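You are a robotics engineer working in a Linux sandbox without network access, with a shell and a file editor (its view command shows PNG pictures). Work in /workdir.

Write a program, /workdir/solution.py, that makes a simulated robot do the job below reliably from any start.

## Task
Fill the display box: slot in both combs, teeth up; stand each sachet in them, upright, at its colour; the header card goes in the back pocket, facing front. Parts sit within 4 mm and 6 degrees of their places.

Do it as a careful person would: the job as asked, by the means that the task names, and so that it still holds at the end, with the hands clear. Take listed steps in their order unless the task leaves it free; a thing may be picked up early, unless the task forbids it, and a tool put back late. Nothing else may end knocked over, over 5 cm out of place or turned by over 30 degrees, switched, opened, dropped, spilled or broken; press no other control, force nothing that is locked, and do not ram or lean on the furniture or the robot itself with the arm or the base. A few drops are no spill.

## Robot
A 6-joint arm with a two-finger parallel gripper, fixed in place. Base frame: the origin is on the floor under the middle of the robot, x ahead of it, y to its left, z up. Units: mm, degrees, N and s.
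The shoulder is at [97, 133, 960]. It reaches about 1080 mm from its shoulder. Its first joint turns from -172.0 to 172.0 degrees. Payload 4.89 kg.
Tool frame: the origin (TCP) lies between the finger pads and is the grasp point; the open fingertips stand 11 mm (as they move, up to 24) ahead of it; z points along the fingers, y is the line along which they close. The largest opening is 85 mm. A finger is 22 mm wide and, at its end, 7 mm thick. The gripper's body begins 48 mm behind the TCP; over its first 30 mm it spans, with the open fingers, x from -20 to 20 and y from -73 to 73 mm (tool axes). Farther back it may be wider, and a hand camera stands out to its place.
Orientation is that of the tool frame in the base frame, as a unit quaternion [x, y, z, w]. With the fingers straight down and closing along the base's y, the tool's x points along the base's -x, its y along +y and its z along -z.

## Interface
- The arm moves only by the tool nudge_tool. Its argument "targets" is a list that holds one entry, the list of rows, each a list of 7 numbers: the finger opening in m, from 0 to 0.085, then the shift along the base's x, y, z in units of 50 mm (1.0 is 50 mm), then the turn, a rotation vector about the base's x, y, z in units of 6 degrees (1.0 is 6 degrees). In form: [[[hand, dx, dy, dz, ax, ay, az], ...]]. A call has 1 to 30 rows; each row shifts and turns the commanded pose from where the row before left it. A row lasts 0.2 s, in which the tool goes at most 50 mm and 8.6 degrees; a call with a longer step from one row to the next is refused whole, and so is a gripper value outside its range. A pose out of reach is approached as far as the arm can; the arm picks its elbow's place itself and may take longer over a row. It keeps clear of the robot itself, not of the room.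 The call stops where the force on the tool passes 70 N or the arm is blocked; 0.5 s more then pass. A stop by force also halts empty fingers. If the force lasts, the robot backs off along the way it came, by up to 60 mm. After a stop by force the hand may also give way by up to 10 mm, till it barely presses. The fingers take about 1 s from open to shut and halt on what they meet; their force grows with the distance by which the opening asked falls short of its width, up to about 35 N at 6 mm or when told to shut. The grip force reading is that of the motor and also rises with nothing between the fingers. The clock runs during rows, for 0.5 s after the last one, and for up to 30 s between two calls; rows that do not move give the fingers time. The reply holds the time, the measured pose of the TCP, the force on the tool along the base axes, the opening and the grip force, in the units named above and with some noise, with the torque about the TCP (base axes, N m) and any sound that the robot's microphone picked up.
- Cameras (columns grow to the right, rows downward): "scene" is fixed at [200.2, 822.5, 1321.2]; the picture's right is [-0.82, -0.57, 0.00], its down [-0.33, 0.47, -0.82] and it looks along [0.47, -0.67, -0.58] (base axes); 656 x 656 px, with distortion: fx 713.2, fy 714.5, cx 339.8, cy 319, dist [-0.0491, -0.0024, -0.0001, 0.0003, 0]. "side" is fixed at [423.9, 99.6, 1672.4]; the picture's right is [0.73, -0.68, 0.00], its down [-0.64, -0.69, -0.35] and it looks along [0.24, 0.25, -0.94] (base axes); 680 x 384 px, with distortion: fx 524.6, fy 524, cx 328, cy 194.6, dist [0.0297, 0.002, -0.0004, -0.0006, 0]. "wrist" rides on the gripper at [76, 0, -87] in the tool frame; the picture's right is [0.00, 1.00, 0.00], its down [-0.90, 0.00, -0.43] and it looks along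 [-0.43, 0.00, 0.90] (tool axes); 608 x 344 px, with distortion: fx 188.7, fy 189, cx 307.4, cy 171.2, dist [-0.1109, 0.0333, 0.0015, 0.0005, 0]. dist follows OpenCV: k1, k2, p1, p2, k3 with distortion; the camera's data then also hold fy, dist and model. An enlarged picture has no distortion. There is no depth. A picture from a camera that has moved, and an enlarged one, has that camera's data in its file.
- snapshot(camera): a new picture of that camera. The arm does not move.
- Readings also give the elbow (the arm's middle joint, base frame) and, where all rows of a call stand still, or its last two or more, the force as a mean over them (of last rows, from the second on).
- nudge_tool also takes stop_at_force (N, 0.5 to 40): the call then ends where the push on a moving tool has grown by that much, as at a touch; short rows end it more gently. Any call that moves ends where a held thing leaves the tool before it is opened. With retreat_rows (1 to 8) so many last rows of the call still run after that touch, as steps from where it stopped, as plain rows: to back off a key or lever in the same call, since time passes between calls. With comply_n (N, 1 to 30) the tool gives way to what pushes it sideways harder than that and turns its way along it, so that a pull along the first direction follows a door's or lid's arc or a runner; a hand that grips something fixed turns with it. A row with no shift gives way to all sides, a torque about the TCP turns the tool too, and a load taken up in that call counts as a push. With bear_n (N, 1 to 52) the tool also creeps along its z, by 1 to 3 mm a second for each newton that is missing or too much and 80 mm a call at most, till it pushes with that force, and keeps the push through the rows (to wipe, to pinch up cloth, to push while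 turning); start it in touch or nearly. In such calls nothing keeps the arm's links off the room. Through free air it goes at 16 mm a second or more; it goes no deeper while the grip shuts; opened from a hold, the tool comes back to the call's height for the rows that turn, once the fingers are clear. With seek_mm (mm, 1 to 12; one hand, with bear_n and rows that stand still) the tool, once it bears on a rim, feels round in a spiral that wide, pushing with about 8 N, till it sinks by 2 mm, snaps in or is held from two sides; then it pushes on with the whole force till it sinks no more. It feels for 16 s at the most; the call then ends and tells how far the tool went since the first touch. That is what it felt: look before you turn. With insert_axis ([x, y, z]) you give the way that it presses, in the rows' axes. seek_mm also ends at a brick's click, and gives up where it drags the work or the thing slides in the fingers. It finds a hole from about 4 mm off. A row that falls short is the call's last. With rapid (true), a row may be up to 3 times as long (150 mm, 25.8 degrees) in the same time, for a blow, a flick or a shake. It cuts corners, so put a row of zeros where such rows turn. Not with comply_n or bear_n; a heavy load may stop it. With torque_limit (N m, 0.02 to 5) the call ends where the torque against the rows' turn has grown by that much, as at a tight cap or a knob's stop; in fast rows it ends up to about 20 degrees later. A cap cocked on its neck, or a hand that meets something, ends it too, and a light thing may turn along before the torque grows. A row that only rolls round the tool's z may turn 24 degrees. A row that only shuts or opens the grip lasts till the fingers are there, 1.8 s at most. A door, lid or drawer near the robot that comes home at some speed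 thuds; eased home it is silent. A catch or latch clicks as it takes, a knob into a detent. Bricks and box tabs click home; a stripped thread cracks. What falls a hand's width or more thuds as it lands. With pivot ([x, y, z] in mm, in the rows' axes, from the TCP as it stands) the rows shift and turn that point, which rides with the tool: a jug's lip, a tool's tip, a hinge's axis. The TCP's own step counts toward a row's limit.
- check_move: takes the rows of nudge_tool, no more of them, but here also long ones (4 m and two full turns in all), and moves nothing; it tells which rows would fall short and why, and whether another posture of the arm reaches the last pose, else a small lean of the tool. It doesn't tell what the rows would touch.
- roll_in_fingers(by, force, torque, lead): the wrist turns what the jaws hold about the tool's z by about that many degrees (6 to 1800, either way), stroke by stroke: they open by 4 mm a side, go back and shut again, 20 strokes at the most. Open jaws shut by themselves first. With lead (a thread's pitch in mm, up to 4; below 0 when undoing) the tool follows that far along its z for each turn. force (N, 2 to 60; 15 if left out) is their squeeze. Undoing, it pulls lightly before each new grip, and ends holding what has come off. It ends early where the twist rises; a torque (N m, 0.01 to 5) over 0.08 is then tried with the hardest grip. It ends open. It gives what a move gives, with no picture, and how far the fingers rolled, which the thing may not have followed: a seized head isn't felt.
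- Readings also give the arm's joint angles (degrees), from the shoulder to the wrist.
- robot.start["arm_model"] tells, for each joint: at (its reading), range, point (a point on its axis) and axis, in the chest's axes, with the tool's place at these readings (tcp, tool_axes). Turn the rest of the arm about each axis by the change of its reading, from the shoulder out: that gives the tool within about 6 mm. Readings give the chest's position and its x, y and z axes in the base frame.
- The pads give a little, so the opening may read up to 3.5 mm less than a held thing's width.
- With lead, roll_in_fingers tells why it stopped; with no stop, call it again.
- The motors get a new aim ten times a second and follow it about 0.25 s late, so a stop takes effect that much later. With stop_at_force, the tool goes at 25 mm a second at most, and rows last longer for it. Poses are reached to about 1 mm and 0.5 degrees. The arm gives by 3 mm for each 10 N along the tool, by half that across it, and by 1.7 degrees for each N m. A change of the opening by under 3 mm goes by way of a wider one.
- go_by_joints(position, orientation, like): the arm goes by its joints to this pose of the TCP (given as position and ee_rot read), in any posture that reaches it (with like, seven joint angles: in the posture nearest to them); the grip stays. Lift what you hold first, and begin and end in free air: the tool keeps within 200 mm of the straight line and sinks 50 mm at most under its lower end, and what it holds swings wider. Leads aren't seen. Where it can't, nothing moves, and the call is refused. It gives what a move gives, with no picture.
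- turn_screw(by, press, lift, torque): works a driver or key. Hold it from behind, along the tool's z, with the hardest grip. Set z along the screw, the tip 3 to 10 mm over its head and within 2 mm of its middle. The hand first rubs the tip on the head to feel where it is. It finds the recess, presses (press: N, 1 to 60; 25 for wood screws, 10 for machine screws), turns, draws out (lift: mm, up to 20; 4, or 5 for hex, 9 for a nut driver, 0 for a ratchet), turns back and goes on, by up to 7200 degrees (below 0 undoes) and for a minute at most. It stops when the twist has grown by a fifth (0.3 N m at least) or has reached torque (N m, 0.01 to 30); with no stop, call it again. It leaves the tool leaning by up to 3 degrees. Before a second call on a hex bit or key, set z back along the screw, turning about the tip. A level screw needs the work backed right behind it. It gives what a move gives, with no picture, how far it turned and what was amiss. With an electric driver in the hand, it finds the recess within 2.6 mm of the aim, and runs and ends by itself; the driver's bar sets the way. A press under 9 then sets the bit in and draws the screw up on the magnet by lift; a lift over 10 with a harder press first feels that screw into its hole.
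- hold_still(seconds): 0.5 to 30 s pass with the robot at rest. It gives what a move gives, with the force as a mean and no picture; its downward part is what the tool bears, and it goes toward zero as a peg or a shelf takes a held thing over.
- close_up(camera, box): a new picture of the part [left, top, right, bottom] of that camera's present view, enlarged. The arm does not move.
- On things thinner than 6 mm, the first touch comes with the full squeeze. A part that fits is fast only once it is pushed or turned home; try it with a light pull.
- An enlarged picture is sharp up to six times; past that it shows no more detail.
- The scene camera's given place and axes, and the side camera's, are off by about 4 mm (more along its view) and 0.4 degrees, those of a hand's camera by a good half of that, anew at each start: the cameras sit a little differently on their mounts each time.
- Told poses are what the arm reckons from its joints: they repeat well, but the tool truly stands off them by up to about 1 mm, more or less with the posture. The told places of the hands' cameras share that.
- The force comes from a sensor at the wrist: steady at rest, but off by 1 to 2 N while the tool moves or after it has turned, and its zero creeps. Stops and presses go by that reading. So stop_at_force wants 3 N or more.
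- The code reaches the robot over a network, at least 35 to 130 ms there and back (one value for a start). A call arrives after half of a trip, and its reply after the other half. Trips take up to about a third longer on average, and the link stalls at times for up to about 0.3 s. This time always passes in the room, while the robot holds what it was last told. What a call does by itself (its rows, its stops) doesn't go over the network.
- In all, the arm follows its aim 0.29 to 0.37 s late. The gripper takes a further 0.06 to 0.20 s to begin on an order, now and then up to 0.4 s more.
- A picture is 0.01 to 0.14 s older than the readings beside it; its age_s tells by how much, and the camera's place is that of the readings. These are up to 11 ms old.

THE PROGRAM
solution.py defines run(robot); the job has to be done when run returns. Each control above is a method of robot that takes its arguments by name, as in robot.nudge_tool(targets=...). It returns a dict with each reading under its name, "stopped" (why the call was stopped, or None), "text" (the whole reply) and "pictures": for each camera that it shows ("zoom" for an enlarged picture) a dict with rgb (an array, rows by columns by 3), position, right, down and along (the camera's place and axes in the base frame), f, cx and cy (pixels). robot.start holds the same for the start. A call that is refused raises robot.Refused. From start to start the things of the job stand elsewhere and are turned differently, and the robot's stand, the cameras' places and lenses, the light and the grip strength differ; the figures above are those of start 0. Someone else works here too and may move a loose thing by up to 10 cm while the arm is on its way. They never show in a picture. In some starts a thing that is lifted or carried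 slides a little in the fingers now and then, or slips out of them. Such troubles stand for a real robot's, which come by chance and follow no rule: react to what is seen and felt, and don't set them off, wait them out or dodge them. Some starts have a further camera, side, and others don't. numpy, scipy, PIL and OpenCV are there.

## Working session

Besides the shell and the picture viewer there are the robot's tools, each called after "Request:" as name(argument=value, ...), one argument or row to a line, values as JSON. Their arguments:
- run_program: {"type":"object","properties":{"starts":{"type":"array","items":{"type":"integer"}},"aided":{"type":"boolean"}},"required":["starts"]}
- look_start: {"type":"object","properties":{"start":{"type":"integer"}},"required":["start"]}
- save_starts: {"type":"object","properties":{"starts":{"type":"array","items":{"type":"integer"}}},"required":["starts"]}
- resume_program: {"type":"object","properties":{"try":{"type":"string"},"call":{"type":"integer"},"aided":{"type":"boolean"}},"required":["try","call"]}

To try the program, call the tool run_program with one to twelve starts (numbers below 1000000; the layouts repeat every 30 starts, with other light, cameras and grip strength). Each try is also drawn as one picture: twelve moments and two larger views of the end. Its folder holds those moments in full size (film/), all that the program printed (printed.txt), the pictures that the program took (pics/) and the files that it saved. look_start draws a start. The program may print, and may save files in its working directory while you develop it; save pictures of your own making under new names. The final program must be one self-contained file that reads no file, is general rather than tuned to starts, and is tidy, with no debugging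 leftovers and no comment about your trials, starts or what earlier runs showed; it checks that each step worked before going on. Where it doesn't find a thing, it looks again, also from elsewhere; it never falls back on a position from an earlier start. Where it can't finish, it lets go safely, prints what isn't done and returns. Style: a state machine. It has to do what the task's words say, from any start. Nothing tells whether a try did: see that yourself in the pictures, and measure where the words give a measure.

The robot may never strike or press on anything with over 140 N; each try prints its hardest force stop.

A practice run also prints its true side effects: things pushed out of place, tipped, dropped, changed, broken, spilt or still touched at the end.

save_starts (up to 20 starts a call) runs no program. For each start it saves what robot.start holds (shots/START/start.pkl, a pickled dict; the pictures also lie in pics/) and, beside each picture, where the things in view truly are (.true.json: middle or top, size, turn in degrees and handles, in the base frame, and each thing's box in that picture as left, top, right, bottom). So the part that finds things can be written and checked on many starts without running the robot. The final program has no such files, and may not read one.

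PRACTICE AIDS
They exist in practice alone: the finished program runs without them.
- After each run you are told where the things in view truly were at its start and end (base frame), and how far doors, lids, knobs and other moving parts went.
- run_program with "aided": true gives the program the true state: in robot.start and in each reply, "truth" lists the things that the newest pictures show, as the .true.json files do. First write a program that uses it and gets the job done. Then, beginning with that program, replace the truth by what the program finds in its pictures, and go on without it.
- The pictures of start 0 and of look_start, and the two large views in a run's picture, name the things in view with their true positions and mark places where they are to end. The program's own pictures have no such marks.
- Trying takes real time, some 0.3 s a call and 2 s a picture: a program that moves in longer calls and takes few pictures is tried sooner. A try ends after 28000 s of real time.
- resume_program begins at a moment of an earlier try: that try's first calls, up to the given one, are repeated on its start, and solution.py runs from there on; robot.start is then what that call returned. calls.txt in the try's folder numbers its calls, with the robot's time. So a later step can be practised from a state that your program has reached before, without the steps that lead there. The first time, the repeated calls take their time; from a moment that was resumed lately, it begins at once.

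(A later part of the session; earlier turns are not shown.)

View /workdir/pics/a.jpg

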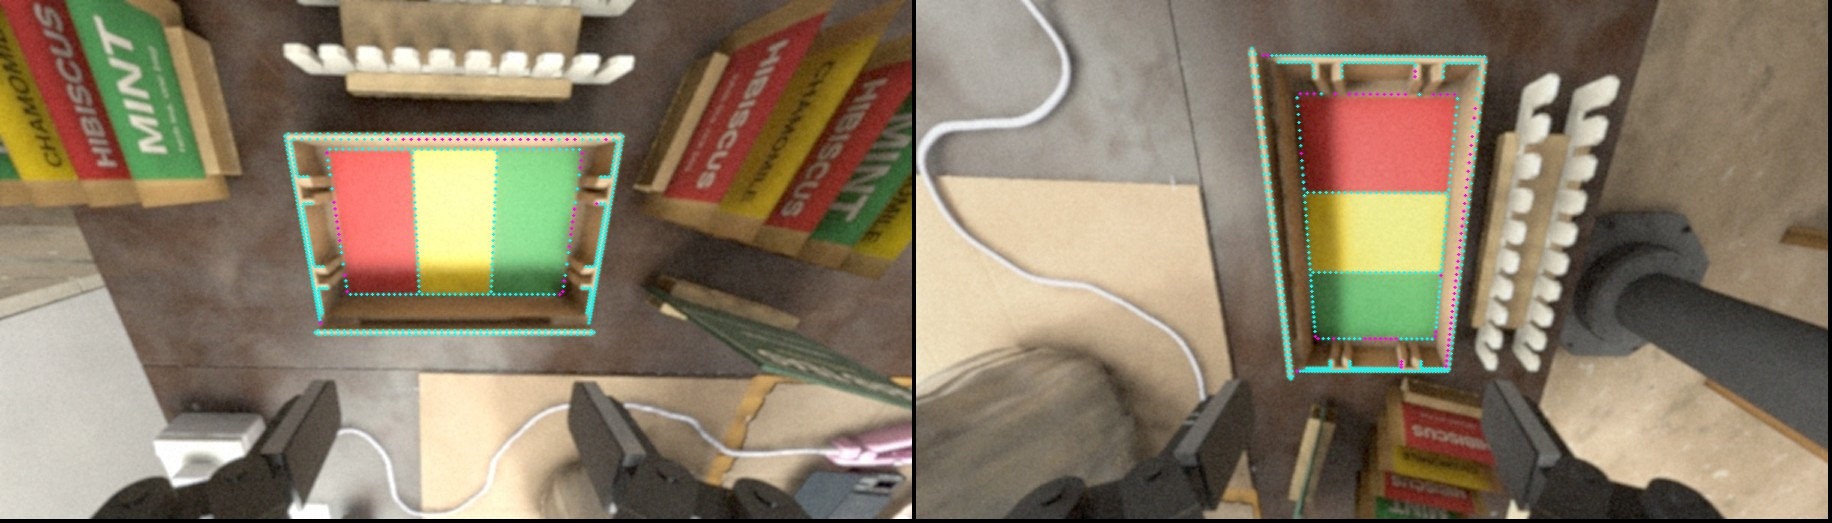

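```bash
cd /workdir/dev; ls -la; cat p1_geometry.py p2_shapes.py
```

```text
total 100
drwxr-xr-x 2 agent agent  4096 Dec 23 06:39 .
drwxr-xr-x 7 agent agent  4096 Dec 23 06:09 ..
-rw-r--r-- 1 agent agent  8517 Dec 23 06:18 aided1.py
-rw-r--r-- 1 agent agent  2784 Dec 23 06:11 base.py
-rw-r--r-- 1 agent agent   358 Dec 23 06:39 cal0.pkl
-rw-r--r-- 1 agent agent  2105 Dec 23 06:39 devlib.py
-rw-r--r-- 1 agent agent  1733 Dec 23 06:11 explore2.py
-rw-r--r-- 1 agent agent  1305 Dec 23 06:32 explore3.py
-rw-r--r-- 1 agent agent  1989 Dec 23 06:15 geo.py
-rw-r--r-- 1 agent agent   558 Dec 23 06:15 m1.py
-rw-r--r-- 1 agent agent   588 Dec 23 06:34 m2.py
-rw-r--r-- 1 agent agent  1651 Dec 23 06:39 p1_geometry.py
-rw-r--r-- 1 agent agent  8276 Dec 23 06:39 p2_shapes.py
-rw-r--r-- 1 agent agent 10602 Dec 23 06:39 p3_fit.py
-rw-r--r-- 1 agent agent  1672 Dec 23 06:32 reach.py
-rw-r--r-- 1 agent agent  1037 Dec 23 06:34 reach2.py
-rw-r--r-- 1 agent agent   579 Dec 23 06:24 show.py
-rw-r--r-- 1 agent agent   631 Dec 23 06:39 t1.py
-rw-r--r-- 1 agent agent   616 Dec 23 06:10 tile.py
"""Fill the display box with its two combs, the sachets and the header card.

Things are found by colour, then measured by fitting their known shapes to the edges in the
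hand camera's pictures. Lengths are in mm and angles in degrees; poses are 4 x 4 matrices.
"""
import itertools
from dataclasses import dataclass, field

import cv2
import numpy as np
from scipy.ndimage import gaussian_filter1d, maximum_filter1d
from scipy.optimize import least_squares
from scipy.spatial.transform import Rotation

# ---------------------------------------------------------------- poses

X, Y, Z = np.eye(3)


def pose(x=0.0, y=0.0, z=0.0, rx=0.0, ry=0.0, rz=0.0):
    """A shift and a turn given as a rotation vector."""
    matrix = np.eye(4)
    matrix[:3, :3] = cv2.Rodrigues(np.radians([rx, ry, rz]))[0]
    matrix[:3, 3] = x, y, z
    return matrix


def twist(matrix):
    """The six numbers from which pose() makes this matrix."""
    return np.r_[matrix[:3, 3], Rotation.from_matrix(matrix[:3, :3]).as_rotvec(degrees=True)]


def inverse(matrix):
    return np.linalg.inv(matrix)


def transform(matrix, points):
    return np.asarray(points, float) @ matrix[:3, :3].T + matrix[:3, 3]


def shifted(matrix, shift):
    """The pose moved by a vector of the base frame."""
    return pose(*shift) @ matrix


def heading(matrix):
    return np.degrees(np.arctan2(matrix[1, 0], matrix[0, 0]))


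def wrapped(angle, period=360.0):
    return (angle + period / 2) % period - period / 2


def norm(vector):
    return float(np.linalg.norm(vector))


def grid(xs, ys, zs):
    return np.array(list(itertools.product(*map(np.atleast_1d, (xs, ys, zs)))), float)


# ---------------------------------------------------------------- shapes of the things
# Each shape has its origin in the middle of its foot, x along its long side and z up.
# The box's y points to its back; the card's print faces -y.

BOX_HALF_X, BOX_HALF_Y, WALL, RIM, BACK_RIM, FLOOR = 107.0, 67.0, 3.0, 45.0, 57.0, 3.5
INNER_Y = (-64.0, 55.5)
MIDDLE_Y = sum(INNER_Y) / 2
GUIDES_Y = (MIDDLE_Y + 30.0, MIDDLE_Y - 30.0)
POCKET_Y = 61.2
STRIPE, STRIPE_HALF_Y = 64.2, 57.0
PITCH, SLOT, SPINE, SLOTS = 21.4, 6.4, 12.0, 9
COMB_SIZE = (207.0, 4.0, 42.0)
SACHET_SIZE = (115.0, 5.0, 80.0)
CARD_SIZE = (150.0, 3.0, 135.0)
LABEL_HALF = 43.0
RACK_FLOOR = 4.0
COMB_RACK_SIZE, COMB_RACK_Y = (150.0, 62.0, 16.0), (-18.0, 18.0)
SACHET_RACK_WIDTH, SACHET_RACK_TOP, SACHET_RACK_PITCH, SACHET_RACK_END = 80.0, 28.0, 31.0, 13.0
CARD_RACK_SIZE = (120.0, 26.0, 26.0)
COLOURS = ("green", "yellow", "red")


class Shape:
    """Blocks that hide and obstruct, and points on the edges that show in a picture."""

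    def __init__(self, size):
        self.size = np.array(size, float)
        self.blocks = np.zeros((0, 2, 3))
        self.points, self.tangents, self.lighter = (np.zeros((0, 3)) for _ in range(3))

    def add_block(self, xs, ys, zs):
        block = np.sort(np.array([xs, ys, zs], float), axis=1).T
        self.blocks = np.concatenate([self.blocks, block[None]])

    def add_edge(self, start, end, lighter=(0, 0, 0), spacing=5.0):
        """lighter points along the face on the edge's lighter side, where that is known."""
        start, end = np.array(start, float), np.array(end, float)
        count = max(1, round(norm(end - start) / spacing))
        steps = (np.arange(count)[:, None] + 0.5) / count
        self.points = np.r_[self.points, start + steps * (end - start)]
        self.tangents = np.r_[self.tangents, np.tile((end - start) / norm(end - start), (count, 1))]
        self.lighter = np.r_[self.lighter, np.tile(lighter, (count, 1))]

    def add_top(self, xs, ys, z, spacing=5.0):
        """The outline of a light face that looks up."""
        (x0, x1), (y0, y1) = sorted(xs), sorted(ys)
        self.add_edge((x0, y0, z), (x1, y0, z), Y, spacing)
        self.add_edge((x0, y1, z), (x1, y1, z), -Y, spacing)
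        self.add_edge((x0, y0, z), (x0, y1, z), X, spacing)
        self.add_edge((x1, y0, z), (x1, y1, z), -X, spacing)

    def outline(self, spacing=8.0):
        """Points round the foot and round the top."""
        half_x, half_y, height = self.size / (2, 2, 1)
        xs = np.linspace(-half_x, half_x, int(self.size[0] / spacing) + 2)
        return grid(xs, (-half_y, half_y), (0, height))


def box_shape():
    shape = Shape((2 * BOX_HALF_X, 2 * BOX_HALF_Y, BACK_RIM))
    outer, inner, back = BOX_HALF_X, BOX_HALF_X - WALL, BOX_HALF_Y - WALL
    shape.add_block((-outer, outer), (-BOX_HALF_Y, INNER_Y[0]), (0, RIM))
    shape.add_block((-outer, outer), (INNER_Y[1], INNER_Y[1] + WALL), (0, RIM))
    shape.add_block((-outer, outer), (back, BOX_HALF_Y), (0, BACK_RIM))
    shape.add_top((-outer, outer), (back, BOX_HALF_Y), BACK_RIM)
    shape.add_edge((-outer, -BOX_HALF_Y, RIM), (outer, -BOX_HALF_Y, RIM), Y)
    shape.add_edge((-inner, INNER_Y[0], RIM), (inner, INNER_Y[0], RIM), -Y)
    for side in (-1, 1):
        shape.add_block((side * inner, side * outer), (-BOX_HALF_Y, back), (0, RIM))
        shape.add_edge((side * outer, -BOX_HALF_Y, RIM), (side * outer, back, RIM), -side * X, 2.5)
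        gaps = [INNER_Y[0], GUIDES_Y[1] - 9, GUIDES_Y[1] + 9, GUIDES_Y[0] - 9, GUIDES_Y[0] + 9, INNER_Y[1]]
        for y0, y1 in zip(gaps[::2], gaps[1::2]):
            shape.add_edge((side * inner, y0, RIM), (side * inner, y1, RIM), side * X, 2.5)
        for guide, way in itertools.product(GUIDES_Y, (-1, 1)):
            rib_x, rib_y = (side * (inner - 8), side * inner), guide + way * 8.3
            shape.add_block(rib_x, (guide + way * 4.0, rib_y), (0, RIM))
            shape.add_edge((rib_x[0], rib_y, RIM), (rib_x[1], rib_y, RIM), -way * Y, 2.5)
        for x in (side * 0.5 * STRIPE, side * 1.5 * STRIPE):
            shape.add_edge((x, MIDDLE_Y - STRIPE_HALF_Y, FLOOR), (x, MIDDLE_Y + STRIPE_HALF_Y, FLOOR))
        y = MIDDLE_Y + side * STRIPE_HALF_Y
        shape.add_edge((-1.5 * STRIPE, y, FLOOR), (1.5 * STRIPE, y, FLOOR))
    return shape


def comb_shape():
    shape = Shape(COMB_SIZE)
    half_x, half_y, top = shape.size / (2, 2, 1)
    bevel_x, shoulder = 3.0, top - 5.0
    shape.add_block((-half_x, half_x), (-half_y, half_y), (0, SPINE))
    for middle in (np.arange(SLOTS + 1) - SLOTS / 2) * PITCH:
        x0, x1 = np.clip(middle + np.array([-1, 1]) * (PITCH - SLOT) / 2, -half_x, half_x)
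        shape.add_block((x0, x1), (-half_y, half_y), (0, shoulder))
        shape.add_block((x0 + bevel_x, x1 - bevel_x), (-half_y, half_y), (0, top))
        shape.add_top((x0 + bevel_x, x1 - bevel_x), (-half_y, half_y), top, 2.5)
        for x, way in ((x0, 1), (x1, -1)):
            shape.add_edge((x, -half_y, shoulder), (x, half_y, shoulder), (way * bevel_x, 0, 5.0), 2.0)
            for y in (-half_y, half_y):
                shape.add_edge((x, y, SPINE), (x, y, shoulder), spacing=12.0)
    for middle in (np.arange(SLOTS) - (SLOTS - 1) / 2) * PITCH:
        shape.add_top((middle - SLOT / 2, middle + SLOT / 2), (-half_y, half_y), SPINE, 4.0)
    return shape


def sachet_shape():
    shape = Shape(SACHET_SIZE)
    half_x, half_y, top = shape.size / (2, 2, 1)
    shape.add_block((-half_x, half_x), (-0.4, 0.4), (0, top))
    shape.add_block((-38, 38), (-2.0, 2.0), (10, top - 10))
    shape.add_edge((-half_x, 0, top), (half_x, 0, top), spacing=4.0)
    shape.add_edge((-half_x, 0, 0), (half_x, 0, 0), spacing=8.0)
    for side in (-1, 1):
        shape.add_edge((side * half_x, 0, 0), (side * half_x, 0, top), spacing=4.0)
        for y in (-1.2, 1.2):
            shape.add_edge((side * LABEL_HALF, y, 0), (side * LABEL_HALF, y, top), spacing=4.0)
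    return shape


def card_shape():
    shape = Shape(CARD_SIZE)
    half_x, half_y, top = shape.size / (2, 2, 1)
    shape.add_block((-half_x, half_x), (-half_y, half_y), (0, top))
    for y in (-half_y, half_y):
        shape.add_edge((-half_x, y, top), (half_x, y, top), spacing=4.0)
        for x in (-half_x, half_x):
            shape.add_edge((x, y, 0), (x, y, top), spacing=4.0)
    for x, z in itertools.product((-half_x, half_x), (0, top)):
        shape.add_edge((x, -half_y, z), (x, half_y, z), spacing=1.0)
    return shape


def rack_shape(size, slots_y, gap):
    """A bar with slots that run along x."""
    shape = Shape(size)
    half_x, half_y, top = shape.size / (2, 2, 1)
    cuts = np.r_[-half_y, np.add.outer(slots_y, (-gap / 2, gap / 2)).ravel(), half_y]
    for ys in cuts.reshape(-1, 2):
        shape.add_block((-half_x, half_x), ys, (0, top))
        shape.add_top((-half_x, half_x), ys, top)
    shape.slots_y = list(slots_y)
    return shape


def sachet_rack_shape(count):
    length = (count - 1) * SACHET_RACK_PITCH + 2 * SACHET_RACK_END
    slots_y = (np.arange(count) - (count - 1) / 2) * SACHET_RACK_PITCH
    return rack_shape((SACHET_RACK_WIDTH, length, SACHET_RACK_TOP), slots_y, 6.0)


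def hand_shape(opening):
    """The gripper in the tool frame, without its camera."""
    shape = Shape((40, 146, 100))
    half = opening / 2
    rise = 13.0 * (opening / 85.0) ** 2.5
    shape.add_block((-20, 20), (-38, 38), (-100, -48))
    for side in (-1, 1):
        shape.add_block((-11, 11), (side * half, side * (half + 7.5)), (-14 - rise, 24 - rise))
        shape.add_block((-11, 11), (side * half, side * (half + 14)), (-14 - rise, 18 - rise))
        shape.add_block((-18, 18), (side * 0.8 * half, side * (half + 30)), (-35 - rise, -13 - rise))
        shape.add_block((-20, 20), (side * 0.4 * half, side * (0.6 * half + 46)), (-55 - rise, -30 - rise))
        shape.add_block((-20, 20), (0, side * 73), (-100, -48))
    return shape


BOX, COMB, SACHET, CARD = box_shape(), comb_shape(), sachet_shape(), card_shape()
COMB_RACK = rack_shape(COMB_RACK_SIZE, COMB_RACK_Y, 4.6)
CARD_RACK = rack_shape(CARD_RACK_SIZE, (0.0,), 4.0)


@dataclass(eq=False)
class Body:
    """A thing and where it is believed to be."""
    name: str
    shape: Shape
    pose: np.ndarray
    colour: str = None
    holder: "Body" = None
```

```bash
cd /workdir/dev; cat p3_fit.py devlib.py t1.py
```

```text
# ---------------------------------------------------------------- measuring in pictures

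class View:
    """An undistorted picture. mount is the camera's six-number offset from its told pose."""

    def __init__(self, picture, mount=None, hand=None):
        self.rgb = np.asarray(picture["rgb"], np.float32)
        self.f, self.centre = picture["f"], np.array([picture["cx"], picture["cy"]])
        axes = np.array([picture["right"], picture["down"], picture["along"]], float).T
        self.told = pose(*picture["position"])
        self.told[:3, :3] = Rotation.from_matrix(axes).as_matrix()
        self.mount = np.zeros(6) if mount is None else mount
        self.hand = hand
        self._colours = None

    @property
    def pose(self):
        return self.told @ pose(*self.mount)

    def project(self, points, camera=None):
        local = transform(inverse(self.pose if camera is None else camera), points)
        return self.centre + self.f * local[..., :2] / np.maximum(local[..., 2:], 1.0)

    def shows(self, points, bodies, border=3):
        """Which points lie in the picture and are hidden neither by a body nor by the hand."""
        pixels = self.project(points)
        seen = np.all((pixels >= border) & (pixels < np.array(self.rgb.shape[1::-1]) - border), axis=1)
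        for body in [*bodies, *([self.hand] if self.hand else [])]:
            back = inverse(body.pose)
            starts = transform(back, points[seen])[:, None]
            rays = transform(back, self.pose[:3, 3]) - starts
            rays[rays == 0] = 1e-9
            low = (body.shape.blocks[:, 0] + 0.1 - starts) / rays
            high = (body.shape.blocks[:, 1] - 0.1 - starts) / rays
            enter, leave = np.minimum(low, high).max(axis=2), np.maximum(low, high).min(axis=2)
            seen[seen] = ~np.any((np.maximum(enter, 0.002) < leave) & (enter < 0.9), axis=1)
        return seen

    def sample(self, image, pixels):
        pixels = np.asarray(pixels, np.float32)
        return cv2.remap(image, pixels[..., 0], pixels[..., 1], cv2.INTER_LINEAR, borderMode=cv2.BORDER_REPLICATE)

    @property
    def colours(self):
        if self._colours is None:
            self._colours = colour_maps(self.rgb)
        return self._colours


class Trace:
    """The visible edge points of some bodies in one view, and the contrast across each."""

    STEP = 0.5

    def __init__(self, view, bodies, others):
        self.view = view
        points = np.concatenate([transform(body.pose, body.shape.points) for body in bodies])
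        tangents = np.concatenate([body.shape.tangents @ body.pose[:3, :3].T for body in bodies])
        lighter = np.concatenate([body.shape.lighter @ body.pose[:3, :3].T for body in bodies])
        pixels = view.project(points)
        along = view.project(points + tangents) - pixels
        length = np.linalg.norm(along, axis=1)
        scale = view.f / np.linalg.norm(points - view.pose[:3, 3], axis=1)
        self.seen = view.shows(points, [*bodies, *others]) & (length > 0.15 * scale)
        self.points, self.pixels = points[self.seen], pixels[self.seen]
        self.along = along[self.seen] / length[self.seen, None]
        self.across = self.along[:, ::-1] * (1, -1)
        towards = view.project(self.points + 0.1 * lighter[self.seen]) - self.pixels
        self.polarity = np.sign(np.round(np.sum(towards * self.across, axis=1), 3))

    def scan(self, reach):
        """Measure the contrast up to reach pixels to either side of each point."""
        self.half = int(np.ceil(reach / self.STEP)) + 2
        offsets = np.arange(-self.half - 6, self.half + 7) * self.STEP
        line = self.pixels[:, None] + offsets[:, None] * self.across[:, None]
        profile = np.mean([self.view.sample(self.view.rgb, line + k * self.along[:, None])
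                           for k in (-2, -1, 0, 1, 2)], axis=0)
        slope = gaussian_filter1d(profile, 0.7 / self.STEP, axis=1, order=1)[:, 6:-6] / self.STEP
        level = gaussian_filter1d(profile.mean(axis=2), 2 / self.STEP, axis=1)[:, 6:-6]
        self.slope = np.linalg.norm(slope, axis=2)
        contrast = self.slope / (level + 25)
        wrong_way = self.polarity[:, None] * slope.sum(axis=2) < 0
        self.strength = np.where(wrong_way, 0.3, 1.0) * contrast ** 2 / (contrast ** 2 + 0.07 ** 2)
        self.peaks = np.zeros(self.slope.shape, bool)
        self.peaks[:, 1:-1] = (self.slope[:, 1:-1] >= self.slope[:, :-2]) & (self.slope[:, 1:-1] > self.slope[:, 2:])

    def nearest_edges(self, reach):
        """The offset in pixels and the strength of the best edge near each point."""
        self.scan(reach)
        offsets = np.arange(-self.half, self.half + 1) * self.STEP
        merit = self.peaks * self.strength * np.exp(-0.5 * (offsets / (0.7 * reach)) ** 2)
        rows, best = np.arange(len(merit)), np.clip(merit.argmax(axis=1), 1, 2 * self.half - 1)
        before, peak, after = (self.slope[rows, best + k] for k in (-1, 0, 1))
        fraction = np.clip(0.5 * (before - after) / np.minimum(before - 2 * peak + after, -1e-6), -0.5, 0.5)
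        return offsets[best] + fraction * self.STEP, (self.peaks * self.strength)[rows, best]

    def sensitivity(self, frame):
        """Pixels across each edge for a unit of each of the six motions of a frame."""
        arms = self.points - frame[:3, 3]
        motions = [*frame[:3, :3].T, *(np.radians(np.cross(axis, arms)) for axis in frame[:3, :3].T)]
        return np.stack([np.sum((self.view.project(self.points + 0.1 * motion) - self.pixels) * self.across, axis=1)
                         for motion in motions], axis=1) / 0.1


def traces_of(bodies, views, others):
    traces = [Trace(view, bodies, others) for view in views]
    return [trace for trace in traces if len(trace.points) >= 4]


def move_together(bodies, motion):
    for body in bodies:
        body.pose = motion @ body.pose


def search_edges(bodies, views, others, spans, frame):
    """Try the motions of the frame within spans on a grid; move the bodies by the best one."""
    traces = traces_of(bodies, views, others)
    if not traces:
        return
    spans = np.array(spans, float)
    gains = np.concatenate([trace.sensitivity(frame) for trace in traces])
    sweep = spans * np.sqrt(np.mean(gains ** 2, axis=0))
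    step = 0.6
    while np.prod(2 * np.ceil(sweep / step) + 1) * len(gains) > 1.5e7:
        step *= 1.15
    axes = [np.linspace(-span, span, 2 * int(np.ceil(pixels / step)) + 1) for span, pixels in zip(spans, sweep)]
    motions = np.stack(np.meshgrid(*axes, indexing="ij"), axis=-1).reshape(-1, 6).astype(np.float32)
    for trace in traces:
        trace.scan(min(150.0, (np.abs(gains) @ spans).max()) + 2)
    ridges = np.concatenate([trace.peaks * trace.strength for trace in traces])
    ridges = maximum_filter1d(ridges, 1 + 2 * int(step / Trace.STEP), axis=1)
    ridges = gaussian_filter1d(ridges, max(0.6, 0.5 * step) / Trace.STEP, axis=1).astype(np.float32)
    half = traces[0].half
    score = np.zeros(len(motions), np.float32)
    for ridge, gain in zip(ridges, (gains / Trace.STEP).astype(np.float32)):
        score += ridge.take((motions @ gain + (half + 0.5)).astype(np.int32), mode="clip")
    score *= 1 - 0.02 * np.sum((motions / np.maximum(spans, 1e-6)) ** 2, axis=1)
    move_together(bodies, frame @ pose(*motions[score.argmax()]) @ inverse(frame))


def fit_edges(bodies, views, others, searches, spread, pivot=None):
    """Move the bodies as one onto their edges; return the share of edge points that agree.

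    searches lists the spans of coarse searches, and spread how far each of the six motions
    is expected to go. Both are in the first body's axes, about its origin or the pivot.
    """
    offset = pose(*(pivot if pivot is not None else (0, 0, 0)))
    start = bodies[0].pose @ offset
    for spans in searches:
        search_edges(bodies, views, others, spans, bodies[0].pose @ offset)
    stiffness = 1 / np.maximum(spread, 1e-3) ** 2
    agreement = 0.0
    for reach in (2.5, 2.0, 1.5, 1.5):
        traces = traces_of(bodies, views, others)
        if not traces:
            return 0.0
        frame = bodies[0].pose @ offset
        gains = np.concatenate([trace.sensitivity(frame) for trace in traces])
        offsets, strengths = np.concatenate([trace.nearest_edges(reach) for trace in traces], axis=1)
        gone, motion = twist(inverse(start) @ frame), np.zeros(6)
        for _ in range(5):
            weights = strengths / (1 + ((offsets - gains @ motion) / (0.35 * reach)) ** 2)
            weighted = gains.T * weights
            motion = np.linalg.solve(weighted @ gains + np.diag(stiffness), weighted @ offsets - stiffness * gone)
        move_together(bodies, frame @ pose(*motion) @ inverse(frame))
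        agreement = float(np.mean((np.abs(offsets - gains @ motion) < 1.0) & (strengths > 0.35)))
    return agreement


def calibrate(box, views, others):
    """Find the hand camera's offset, and the box's pose, from views of the box from several sides."""
    mount = views[0].mount
    matches = []
    for view in views:
        seen = Body(box.name, box.shape, box.pose.copy())
        agreement = fit_edges([seen], [view], others, [(9, 9, 0, 0, 0, 2.5), (2, 2, 7, 0, 0, 0)], (9, 9, 5, 0.6, 0.6, 3))
        if agreement < 0.5:
            continue
        trace = Trace(view, [seen], others)
        offsets, strengths = trace.nearest_edges(1.5)
        matches.append((view, transform(inverse(seen.pose), trace.points), trace.across,
                        trace.pixels + offsets[:, None] * trace.across, np.sqrt(strengths)))
    if len(matches) < 3:
        return False
    start = box.pose
    spread = np.r_[2.5, 2.5, 2.5, 0.25, 0.25, 0.25, 20, 20, 2.0, 5, np.tile([0.3, 0.3, 0.3, 0.05, 0.05, 0.05], len(matches))]

    def box_pose(values):
        return start @ pose(*values[6:9], 0, 0, values[9])

    def misfits(values):
        parts = [values / spread]
        for (view, points, across, pixels, weights), play in zip(matches, values[10:].reshape(-1, 6)):
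            camera = view.told @ pose(*values[:6]) @ pose(*play)
            off = np.sum((view.project(transform(box_pose(values), points), camera) - pixels) * across, axis=1)
            parts.append(weights * np.sign(off) * np.sqrt(2 * np.hypot(1, off / 0.5) - 2) * 0.5)
        return np.concatenate(parts)

    values = least_squares(misfits, np.zeros(len(spread)), x_scale=spread, diff_step=1e-4).x
    if np.abs(values / spread).max() > 5:
        return False
    mount[:] = values[:6]
    box.pose = box_pose(values)
    calibrate.values = values
    return True


import pickle, glob, sys, time, os
D=os.path.dirname(os.path.abspath(__file__))
for f in sorted(glob.glob(D+'/p[0-9]_*.py')): exec(compile(open(f).read(), f, 'exec'))
np.set_printoptions(precision=2, suppress=True, linewidth=170)
def tile(ims, n):
    h=max(i.shape[0] for i in ims)+4; w=max(i.shape[1] for i in ims)+4
    o=np.zeros(((len(ims)+n-1)//n*h,n*w,3),np.uint8)
    for k,i in enumerate(ims): o[k//n*h:k//n*h+i.shape[0],k%n*w:k%n*w+i.shape[1]]=i
    return o
def save(ims, n, name='a'): cv2.imwrite('/workdir/pics/%s.jpg'%name, tile(ims,n), [cv2.IMWRITE_JPEG_QUALITY,90])
def tool_of(s):
    T=pose(*s['p']); T[:3,:3]=Rotation.from_quat(s['q']).as_matrix(); return T
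def view_of(s, mount):
    if s.get('cam','wrist')!='wrist': return View(s['pic'])
    return View(s['pic'], mount, Body('hand', hand_shape(s.get('w',85)), tool_of(s)))
def draw(view, bodies, others=(), sc=1.5, text='', gamma=0.7):
    im=(255*(view.rgb[...,::-1]/255)**gamma).astype(np.uint8); im=cv2.resize(im,None,fx=sc,fy=sc,interpolation=cv2.INTER_CUBIC)
    for t in traces_of(bodies,[view],others) if bodies else []:
        o,s=t.nearest_edges(1.5)
        for p,oo,ss in zip(t.pixels,o,s):
            cv2.circle(im,tuple(np.round(((p+0.5)*sc-0.5)*8).astype(int)),8,(255,255,0) if abs(oo)<1 and ss>0.35 else (255,0,255),-1,cv2.LINE_AA,3)
    cv2.putText(im,text,(5,18),0,0.55,(0,255,255),1,cv2.LINE_AA)
    return im
def bodies_of(truth):
    out=[]
    for t in truth:
        n=t['name']
        if 'yaw' not in t: continue
        sh={'display box':BOX,'card comb':COMB,'header card':CARD,'comb rack':COMB_RACK,'card rack':CARD_RACK}.get(n); yaw=t['yaw']; col=None
        if n.endswith(' sachet'): sh=SACHET; col={'mint':'green','chamomile':'yellow','hibiscus':'red'}[n.split()[0]]
        if n=='sachet rack': sh=sachet_rack_shape(5 if max(t['size'])>135 else 4); yaw+=90
        if n in('comb rack','card rack'): yaw-=90
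        if sh is None: continue
        z=720 if n.endswith(('rack','box')) else t['centre'][2]-sh.size[2]/2
        out.append(Body(n,sh,pose(*t['centre'][:2],z,0,0,yaw),col))
    return out
from devlib import *
for run in ['007_start0','008_start2','008_start3','008_start4','008_start12','008_start16']:
    S=pickle.load(open(f'../runs/{run}/shots.pkl','rb'))['shots']
    mount=np.zeros(6); V=[view_of(s,mount) for s in S[:6]]
    Bs=bodies_of(S[1]['truth']); box=Bs[0]; T0=box.pose.copy()
    t=time.time(); ok=calibrate(box,[V[1]]+V[3:6],Bs[1:])
    print(run,ok,'%.1fs'%(time.time()-t),mount,twist(inverse(T0)@box.pose), np.abs(calibrate.values[10:].reshape(-1,6)).max(0))
    if run=='007_start0':
        ims=[draw(v,[box],Bs[1:]) for v in V[3:5]]; pickle.dump((mount,box.pose),open('cal0.pkl','wb'))
save(ims,2)
```

```bash
cd /workdir/dev; cat aided1.py reach.py; cat geo.py show.py; ls ../runs ../runs/007_start0 ../shots/0 ../shots/0/pics
```

```text
import numpy as np, pickle, json, cv2
from scipy.spatial.transform import Rotation as Rot
CAMP = np.array([76.,0,-87]); CAMA = np.array([-0.4303,0,0.9027])
def down(yaw, pitch=0.0):
    return Rot.from_euler('z', yaw, degrees=True) * Rot.from_euler('y', -pitch, degrees=True) * Rot.from_quat([0,1,0,0])
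def frame(c, yaw):
    R = Rot.from_euler('z', yaw, degrees=True); c = np.array([c[0], c[1], 720.])
    return lambda *p: R.apply(np.array(p, float)) + c
def wrap(a, mid, per=180): return (a-mid+per/2) % per - per/2 + mid
class Arm:
    def __init__(s, robot):
        s.r = robot; s.last = robot.start
        s.p = np.array(robot.start['position'], float); s.R = Rot.from_quat(robot.start['ee_rot']); s.g = 0.085
        s.intr = robot.start['pictures']; s.shots = []; s.yaw = 0
    def go(s, p, yaw=None, g=None, step=40, still=0, tag='', pitch=0, **kw):
        p = np.array(p, float); yaw = s.yaw if yaw is None else yaw; g = s.g if g is None else g
        d = p - s.p
        n = int(max(1, np.ceil(np.linalg.norm(d)/step), np.ceil(abs(yaw-s.yaw)/7)))
        rows = []; Rp = s.R
        for k in range(1, n+1):
            Rk = down(s.yaw+(yaw-s.yaw)*k/n, pitch)
            rows.append([g, *(d/n/50), *((Rk*Rp.inv()).as_rotvec(degrees=True)/6)]); Rp = Rk
        rows += [[g,0,0,0,0,0,0]]*still
        while rows:
            s.last = s.r.nudge_tool(targets=[rows[:30]], **kw); rows = rows[30:]
        R = Rp; s.p, s.R, s.g, s.yaw = p, R, g, yaw
        L = s.last
        e = np.array(L['position'])-p
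        extra = [l for l in L['text'].split('\n') if l.split(':')[0] not in ('time_s','position','ee_rot','contact_force','torque','gripper_width','finger_force','joint angles','elbow','chest position','chest axes',"joints allow a turn about the tool's z of")]
        print('  go', tag, np.round(p,1), 'err', np.round(e,1), np.round((Rot.from_quat(L['ee_rot'])*R.inv()).as_rotvec(degrees=True),2), 'F', L['contact_force'], 'w', L['gripper_width'], L['finger_force'], L['stopped'], L['time_s'], extra)
        if L['stopped'] or np.linalg.norm(e) > 2.5:
            s.p = np.array(L['position'], float); s.R = Rot.from_quat(L['ee_rot'])
        return L
    def exact(s, p, tag=''):
        for k in range(3):
            e = np.array(p) - s.last['position']
            if np.linalg.norm(e[:2]) < 0.3: break
            s.go(s.p + e*[1,1,0], still=1, tag=tag+' trim %.1f %.1f'%tuple(e[:2]))
    def zoom(s, target, mag, tag='', cam='wrist'):
        R = Rot.from_quat(s.last['ee_rot']); p = np.array(s.last['position']); I = s.intr[cam]
        if cam == 'wrist':
            q = R.inv().apply(np.array(target) - p) - CAMP
            c = np.array([q[1], q @ np.array([-0.9027,0,-0.4303]), q @ CAMA])
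        else:
            q = np.array(target) - I['position']; c = np.array([q@I['right'], q@I['down'], q@I['along']])
        K = np.array([[I['f'],0,I['cx']],[0,I['fy'],I['cy']],[0,0,1]])
        uv = cv2.projectPoints(c[None], np.zeros(3), np.zeros(3), K, np.array(I['dist'], float))[0].ravel()
        H, W = I['rgb'].shape[:2]; w, h = W/2/mag, H/2/mag
        uv = np.clip(uv, [w,h], [W-w,H-h])
        r = s.r.close_up(camera=cam, box=[int(round(v)) for v in (uv[0]-w, uv[1]-h, uv[0]+w, uv[1]+h)])
        s.shots.append(dict(tag=tag, cam=cam, pic=r['pictures']['zoom'], p=p, q=R.as_quat(), truth=r.get('truth'), w=s.last['gripper_width'], t=s.last['time_s']))
        s.note(r['truth'])
        return r
    known = None
    def note(s, T):
        if s.known is None: s.known = []
        for t in T:
            if 'yaw' not in t or 'tilt' not in t: continue
            same = [k for k in s.known if k['name'] == t['name']]
            n = {'card comb':2,'sachet rack':2}.get(t['name'], 3 if t['name'].endswith('sachet') else 1)
            if any(np.linalg.norm(np.subtract(k['centre'], t['centre'])) < 1.8 and abs(wrap(k['yaw']-t['yaw'],0,360)) < 1.5 and abs(k['tilt']-t['tilt']) < 1.5 for k in same): continue
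            free = [k for k in same if not any(np.linalg.norm(np.subtract(k['centre'], u['centre'])) < 1.8 for u in T if u['name']==t['name'] and u is not t)]
            if len(same) < n: s.known.append(dict(t)); continue
            held = [k for k in free if k.get('held')]
            k = held[0] if held else min(free or same, key=lambda k: np.linalg.norm(np.subtract(k['centre'], t['centre'])))
            if not k.get('held'): print('MOVED', t['name'], k['centre'], k['yaw'], k['tilt'], '->', t['centre'], t['yaw'], t['tilt'])
            k.update(t)
    def rel(s, k, tag):
        R = Rot.from_quat(s.last['ee_rot']); p = np.array(s.last['position'])
        print('HELD', tag, k['name'], np.round(R.inv().apply(np.array(k['centre'])-p),1), 'yaw', wrap(k['yaw']-s.yaw,0), 'tilt', k['tilt'], k['foot_top_z'])

def run(robot):
    a = Arm(robot); a.note(robot.start['truth'])
    try: job(a)
    finally: pickle.dump(dict(start={k:v for k,v in robot.start.items()}, shots=a.shots), open('shots.pkl','wb'))

def job(a):
    get = lambda n: [k for k in a.known if k['name'] == n]
    box = get('display box')[0]; B = lambda *p: frame(box['centre'], box['yaw'])(*p)
    fy = wrap(box['yaw']+90, 45); F = frame(box['centre'], fy-90)
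    a.go([*a.p[:2], max(a.p[2], 1000)])
    for x in (-170, 0, 170):
        a.go(F(x, -40, 300), fy, still=2); a.zoom(F(x, -40, 30), 1.0, 'survey')
    for x in (0,):
        for yw in (fy, fy+90, fy-90):
            a.go(F(0, 0, 200) + 30*np.array([np.cos(np.radians(yw)), np.sin(np.radians(yw)), 0]), yw, still=2); a.zoom(F(0, 0, 30), 1.3, 'boxcal')
    def move(k, grip_z, opening, mid, dest, dyaw, hover, low, half):
        k0 = np.array(k['centre'], float)
        for tries in range(3):
            yaw = wrap(k['yaw'], mid); c = np.array(k['centre'], float)
            a.go([*a.p[:2], max(a.p[2], 900)], g=opening)
            a.go([c[0], c[1], max(900, grip_z+50)], yaw)
            a.go([c[0], c[1], grip_z+50], still=2, tag='hover')
            a.zoom(c+[0,0,half], 1.3, 'pre '+k['name'])
            if np.linalg.norm(c-k['centre']) < 2: break
        if k['tilt'] > 15: print('SKIP', k); return
        a.exact([c[0], c[1], grip_z+50])
        a.go(a.p-[0,0,50], step=20, tag='down')
        a.go(a.p, g=0, still=3, tag='close')
        a.go(a.p+[0,0,30], step=10, tag='lift'); k['held'] = True
        a.go([*a.p[:2], hover], step=30, still=1, tag='lift')
        tool = lambda *v: a.R.apply(np.array(v, float)) + a.p
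        a.zoom(tool(55,0,20), 2.2, 'lifted '+k['name']); a.rel(k, 'lifted')
        for tries in range(3):
            d = dest(); y = wrap(dyaw(), a.yaw if k['name'] != 'header card' else 45, 180 if k['name'] != 'header card' else 360)
            a.go([*a.p[:2], hover]); a.go([d[0], d[1], hover], y, tag='carry')
            a.go([d[0], d[1], low], still=2, tag='low')
            a.zoom(tool(30,0,60), 1.2, 'over '+k['name']); a.rel(k, 'over')
            if np.linalg.norm(d-dest()) < 2: break
        if k['name'] != 'chamomile sachet':
            a.zoom(tool(0,0,30), 4, 'scene '+k['name'], cam='scene')
        off = np.array(k['centre']) - a.last['position']
        if np.linalg.norm(off[:2]) > 30 or a.last['gripper_width'] < 0.2: print('LOST?', k)
        if np.linalg.norm(off[:2]) > 30:
            k['held'] = False; a.go([*a.p[:2], hover], g=opening); return
        if np.linalg.norm(off[:2]) > 1.5: d = d - off*[1,1,0]; a.go([d[0], d[1], low], still=1)
        a.exact([d[0], d[1], low])
        a.go([*a.p[:2], d[2]-2], step=5, stop_at_force=4, tag='insert')
        a.go(a.p, g=0.014, still=3, tag='open')
        a.go(a.p+[0,0,50], step=20, still=1, tag='leave')
        a.zoom(tool(30,0,70), 1.2, 'after '+k['name']); k['held'] = False
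        R = Rot.from_euler('z', box['yaw'], degrees=True)
        print('PLACED', k['name'], np.round(R.inv().apply(np.array(k['centre'])-B(0,0,0)),1), wrap(k['yaw']-box['yaw'],0,90), k['tilt'])
    for k, y in zip(get('card comb'), (25.6, -34.4)):
        move(k, 767, 0.022, -45, lambda: B(0, y, 46), lambda: box['yaw'], 880, 767+55, 20)
    for name, i0 in (('mint', -4), ('chamomile', -1), ('hibiscus', 2)):
        for j, k in enumerate(get(name+' sachet')):
            move(k, 803, 0.022, 45, lambda: B((i0+j)*21.4, -4.4, 15+79), lambda: box['yaw']+90, 950, 720+45+79+12, 40)
    k = get('header card')[0]
    move(k, 857, 0.03, k['yaw'], lambda: B(0, 61.5, 3+133), lambda: box['yaw'], 980, 720+57+133+10, 67)
    a.go(F(0, -40, 250), fy, g=0.085, still=2); a.zoom(F(0, 0, 30), 1.3, 'end')
    a.zoom(F(0,0,50), 2.5, 'end', cam='scene')
import numpy as np, json, glob
from scipy.spatial.transform import Rotation as Rot
def down(yaw, pitch=0.0):
    return (Rot.from_euler('z', yaw, degrees=True) * Rot.from_euler('y', -pitch, degrees=True) * Rot.from_quat([0,1,0,0])).as_matrix()
def stretch(p, R):
    w = np.array(p) - 242*R[:,2] - [60,0,960]
    q1 = np.arctan2(w[1], w[0]) - np.arcsin(133/np.hypot(w[0], w[1]))
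    a = np.array([-np.sin(q1), np.cos(q1), 0]); d = np.cross(R[:,2], a); d /= np.linalg.norm(d)
    if d @ w < 0: d = -d
    return np.linalg.norm(w - 133*a - 100*d)
def u(y): return np.array([np.cos(np.radians(y)), np.sin(np.radians(y)), 0])
def wrap(a, mid, per=180): return (a-mid+per/2) % per - per/2 + mid
if __name__ == '__main__':
  for s in range(30):
    th={}
    for f in glob.glob(f'shots/{s}/pics/*.true.json'):
        for t in json.load(open(f))['things']: th[(t['name'],tuple(t['centre']))]=t
    th=list(th.values()); b=[t for t in th if t['name']=='display box'][0]
    B=lambda x,y,z: np.array([*b['centre'][:2],0])+x*u(b['yaw'])+y*u(b['yaw']+90)+[0,0,z]
    def need(p, yaw, off):
        for a in range(0,91,5):
            if stretch(p-off*u(yaw), down(yaw,a))<=808: return a
        return 99
    sy=wrap(b['yaw']+90,45); cy=wrap(b['yaw'],-45)
    print(s,'sachet pick',max(need(np.array([*t['centre'][:2],900]),wrap(t['yaw'],45),0) for t in th if t['name'].endswith('sachet')),
      'place',[need(B(x,-4,910),sy,0) for x in (-86,0,86)],
      'comb',[need(B(0,25,825),cy,o) for o in (0,43,86)], 'card',[need(B(0,61,925),cy,o) for o in (0,30,60)],
      'card pick',[need(np.array([*t['centre'][:2],925]),wrap(t['yaw'],-45),0) for t in th if t['name']=='header card'])
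import numpy as np, cv2, pickle
from scipy.spatial.transform import Rotation as Rot
def proj(pic, P):
    d = P - pic['position']; z = d @ pic['along']
    return np.stack([pic['cx'] + pic['f']*(d@pic['right'])/z, pic['cy'] + pic['f']*(d@pic['down'])/z], -1)
def rect(pic, c, yaw, axes, fixed, r0, r1, s, step=5, gamma=0.7):
    R = Rot.from_euler('z', yaw, degrees=True).as_matrix(); c = np.array([c[0], c[1], 720.])
    u = np.arange(r0[0], r0[1], 1/s); v = np.arange(r1[1], r1[0], -1/s)
    U, V = np.meshgrid(u, v); P = np.full(U.shape+(3,), float(fixed)); P[..., axes[0]] = U; P[..., axes[1]] = V
    uv = proj(pic, P @ R.T + c).astype(np.float32)
    im = cv2.remap(pic['rgb'], uv[...,0], uv[...,1], cv2.INTER_CUBIC)[..., ::-1]
    im = (255*(im/255.)**gamma).astype(np.uint8).copy()
    for x in np.arange(np.ceil(r0[0]), r0[1]):
        X = int(round((x-r0[0])*s)); big = x % step == 0
        cv2.line(im, (X,0), (X,14 if big else 6), (255,255,0), 1)
        if big:
            cv2.putText(im, '%d'%x, (X-10,28), 0, 0.4, (255,255,0), 1)
            for y in np.arange(np.ceil(r1[0]/step)*step, r1[1], step): cv2.circle(im, (X,int(round((r1[1]-y)*s))), 1, (255,255,0), -1)
    for y in np.arange(np.ceil(r1[0]), r1[1]):
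        Y = int(round((r1[1]-y)*s)); big = y % step == 0
        cv2.line(im, (0,Y), (14 if big else 6,Y), (255,255,0), 1)
        if big: cv2.putText(im, '%d'%y, (16,Y+4), 0, 0.4, (255,255,0), 1)
    return im
def tri(pics, uvs):
    A = np.zeros((3,3)); b = np.zeros(3)
    for p, (u,v) in zip(pics, uvs):
        d = p['along'] + p['right']*(u-p['cx'])/p['f'] + p['down']*(v-p['cy'])/p['f']; d = d/np.linalg.norm(d)
        M = np.eye(3) - np.outer(d,d); A += M; b += M @ p['position']
    return np.linalg.solve(A,b)
def tile(ims, n):
    h=max(i.shape[0] for i in ims)+4; w=max(i.shape[1] for i in ims)+4
    o=np.zeros(((len(ims)+n-1)//n*h,n*w,3),np.uint8)
    for k,i in enumerate(ims): o[k//n*h:k//n*h+i.shape[0],k%n*w:k%n*w+i.shape[1]]=i
    return o
import sys,pickle,cv2,numpy as np
from geo import tile
d=pickle.load(open(sys.argv[1]+'/shots.pkl','rb')); S=d['shots']
sel=sys.argv[2]; n=int(sys.argv[3]); ims=[]
if sel=='list':
    for i,s in enumerate(S): print(i,s['tag'],s['cam'],s['t'])
    sys.exit()
for i in eval(sel):
    im=S[i]['pic']['rgb'][...,::-1].copy()
    if im.shape[0]>400: im=cv2.resize(im,(346,346),interpolation=cv2.INTER_AREA)
    cv2.putText(im,'%d %s'%(i,S[i]['tag']),(5,18),0,0.55,(0,255,255),1,cv2.LINE_AA); ims.append(im)
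cv2.imwrite('/workdir/pics/a.jpg',tile(ims,n),[cv2.IMWRITE_JPEG_QUALITY,92])
../runs:
002_start1
004_start0
005_start0
006_start0
007_start0
008_start1
008_start12
008_start13
008_start16
008_start2
008_start3
008_start4
008_start5
009_start0

../runs/007_start0:
calls.txt
film
film.png
pics
printed.txt
shots.pkl
solution.py

../shots/0:
pics
start.pkl

../shots/0/pics:
000_scene.json
000_scene.png
000_scene.true.json
000_side.json
000_side.png
000_side.true.json
000_wrist.json
000_wrist.png
000_wrist.true.json
```

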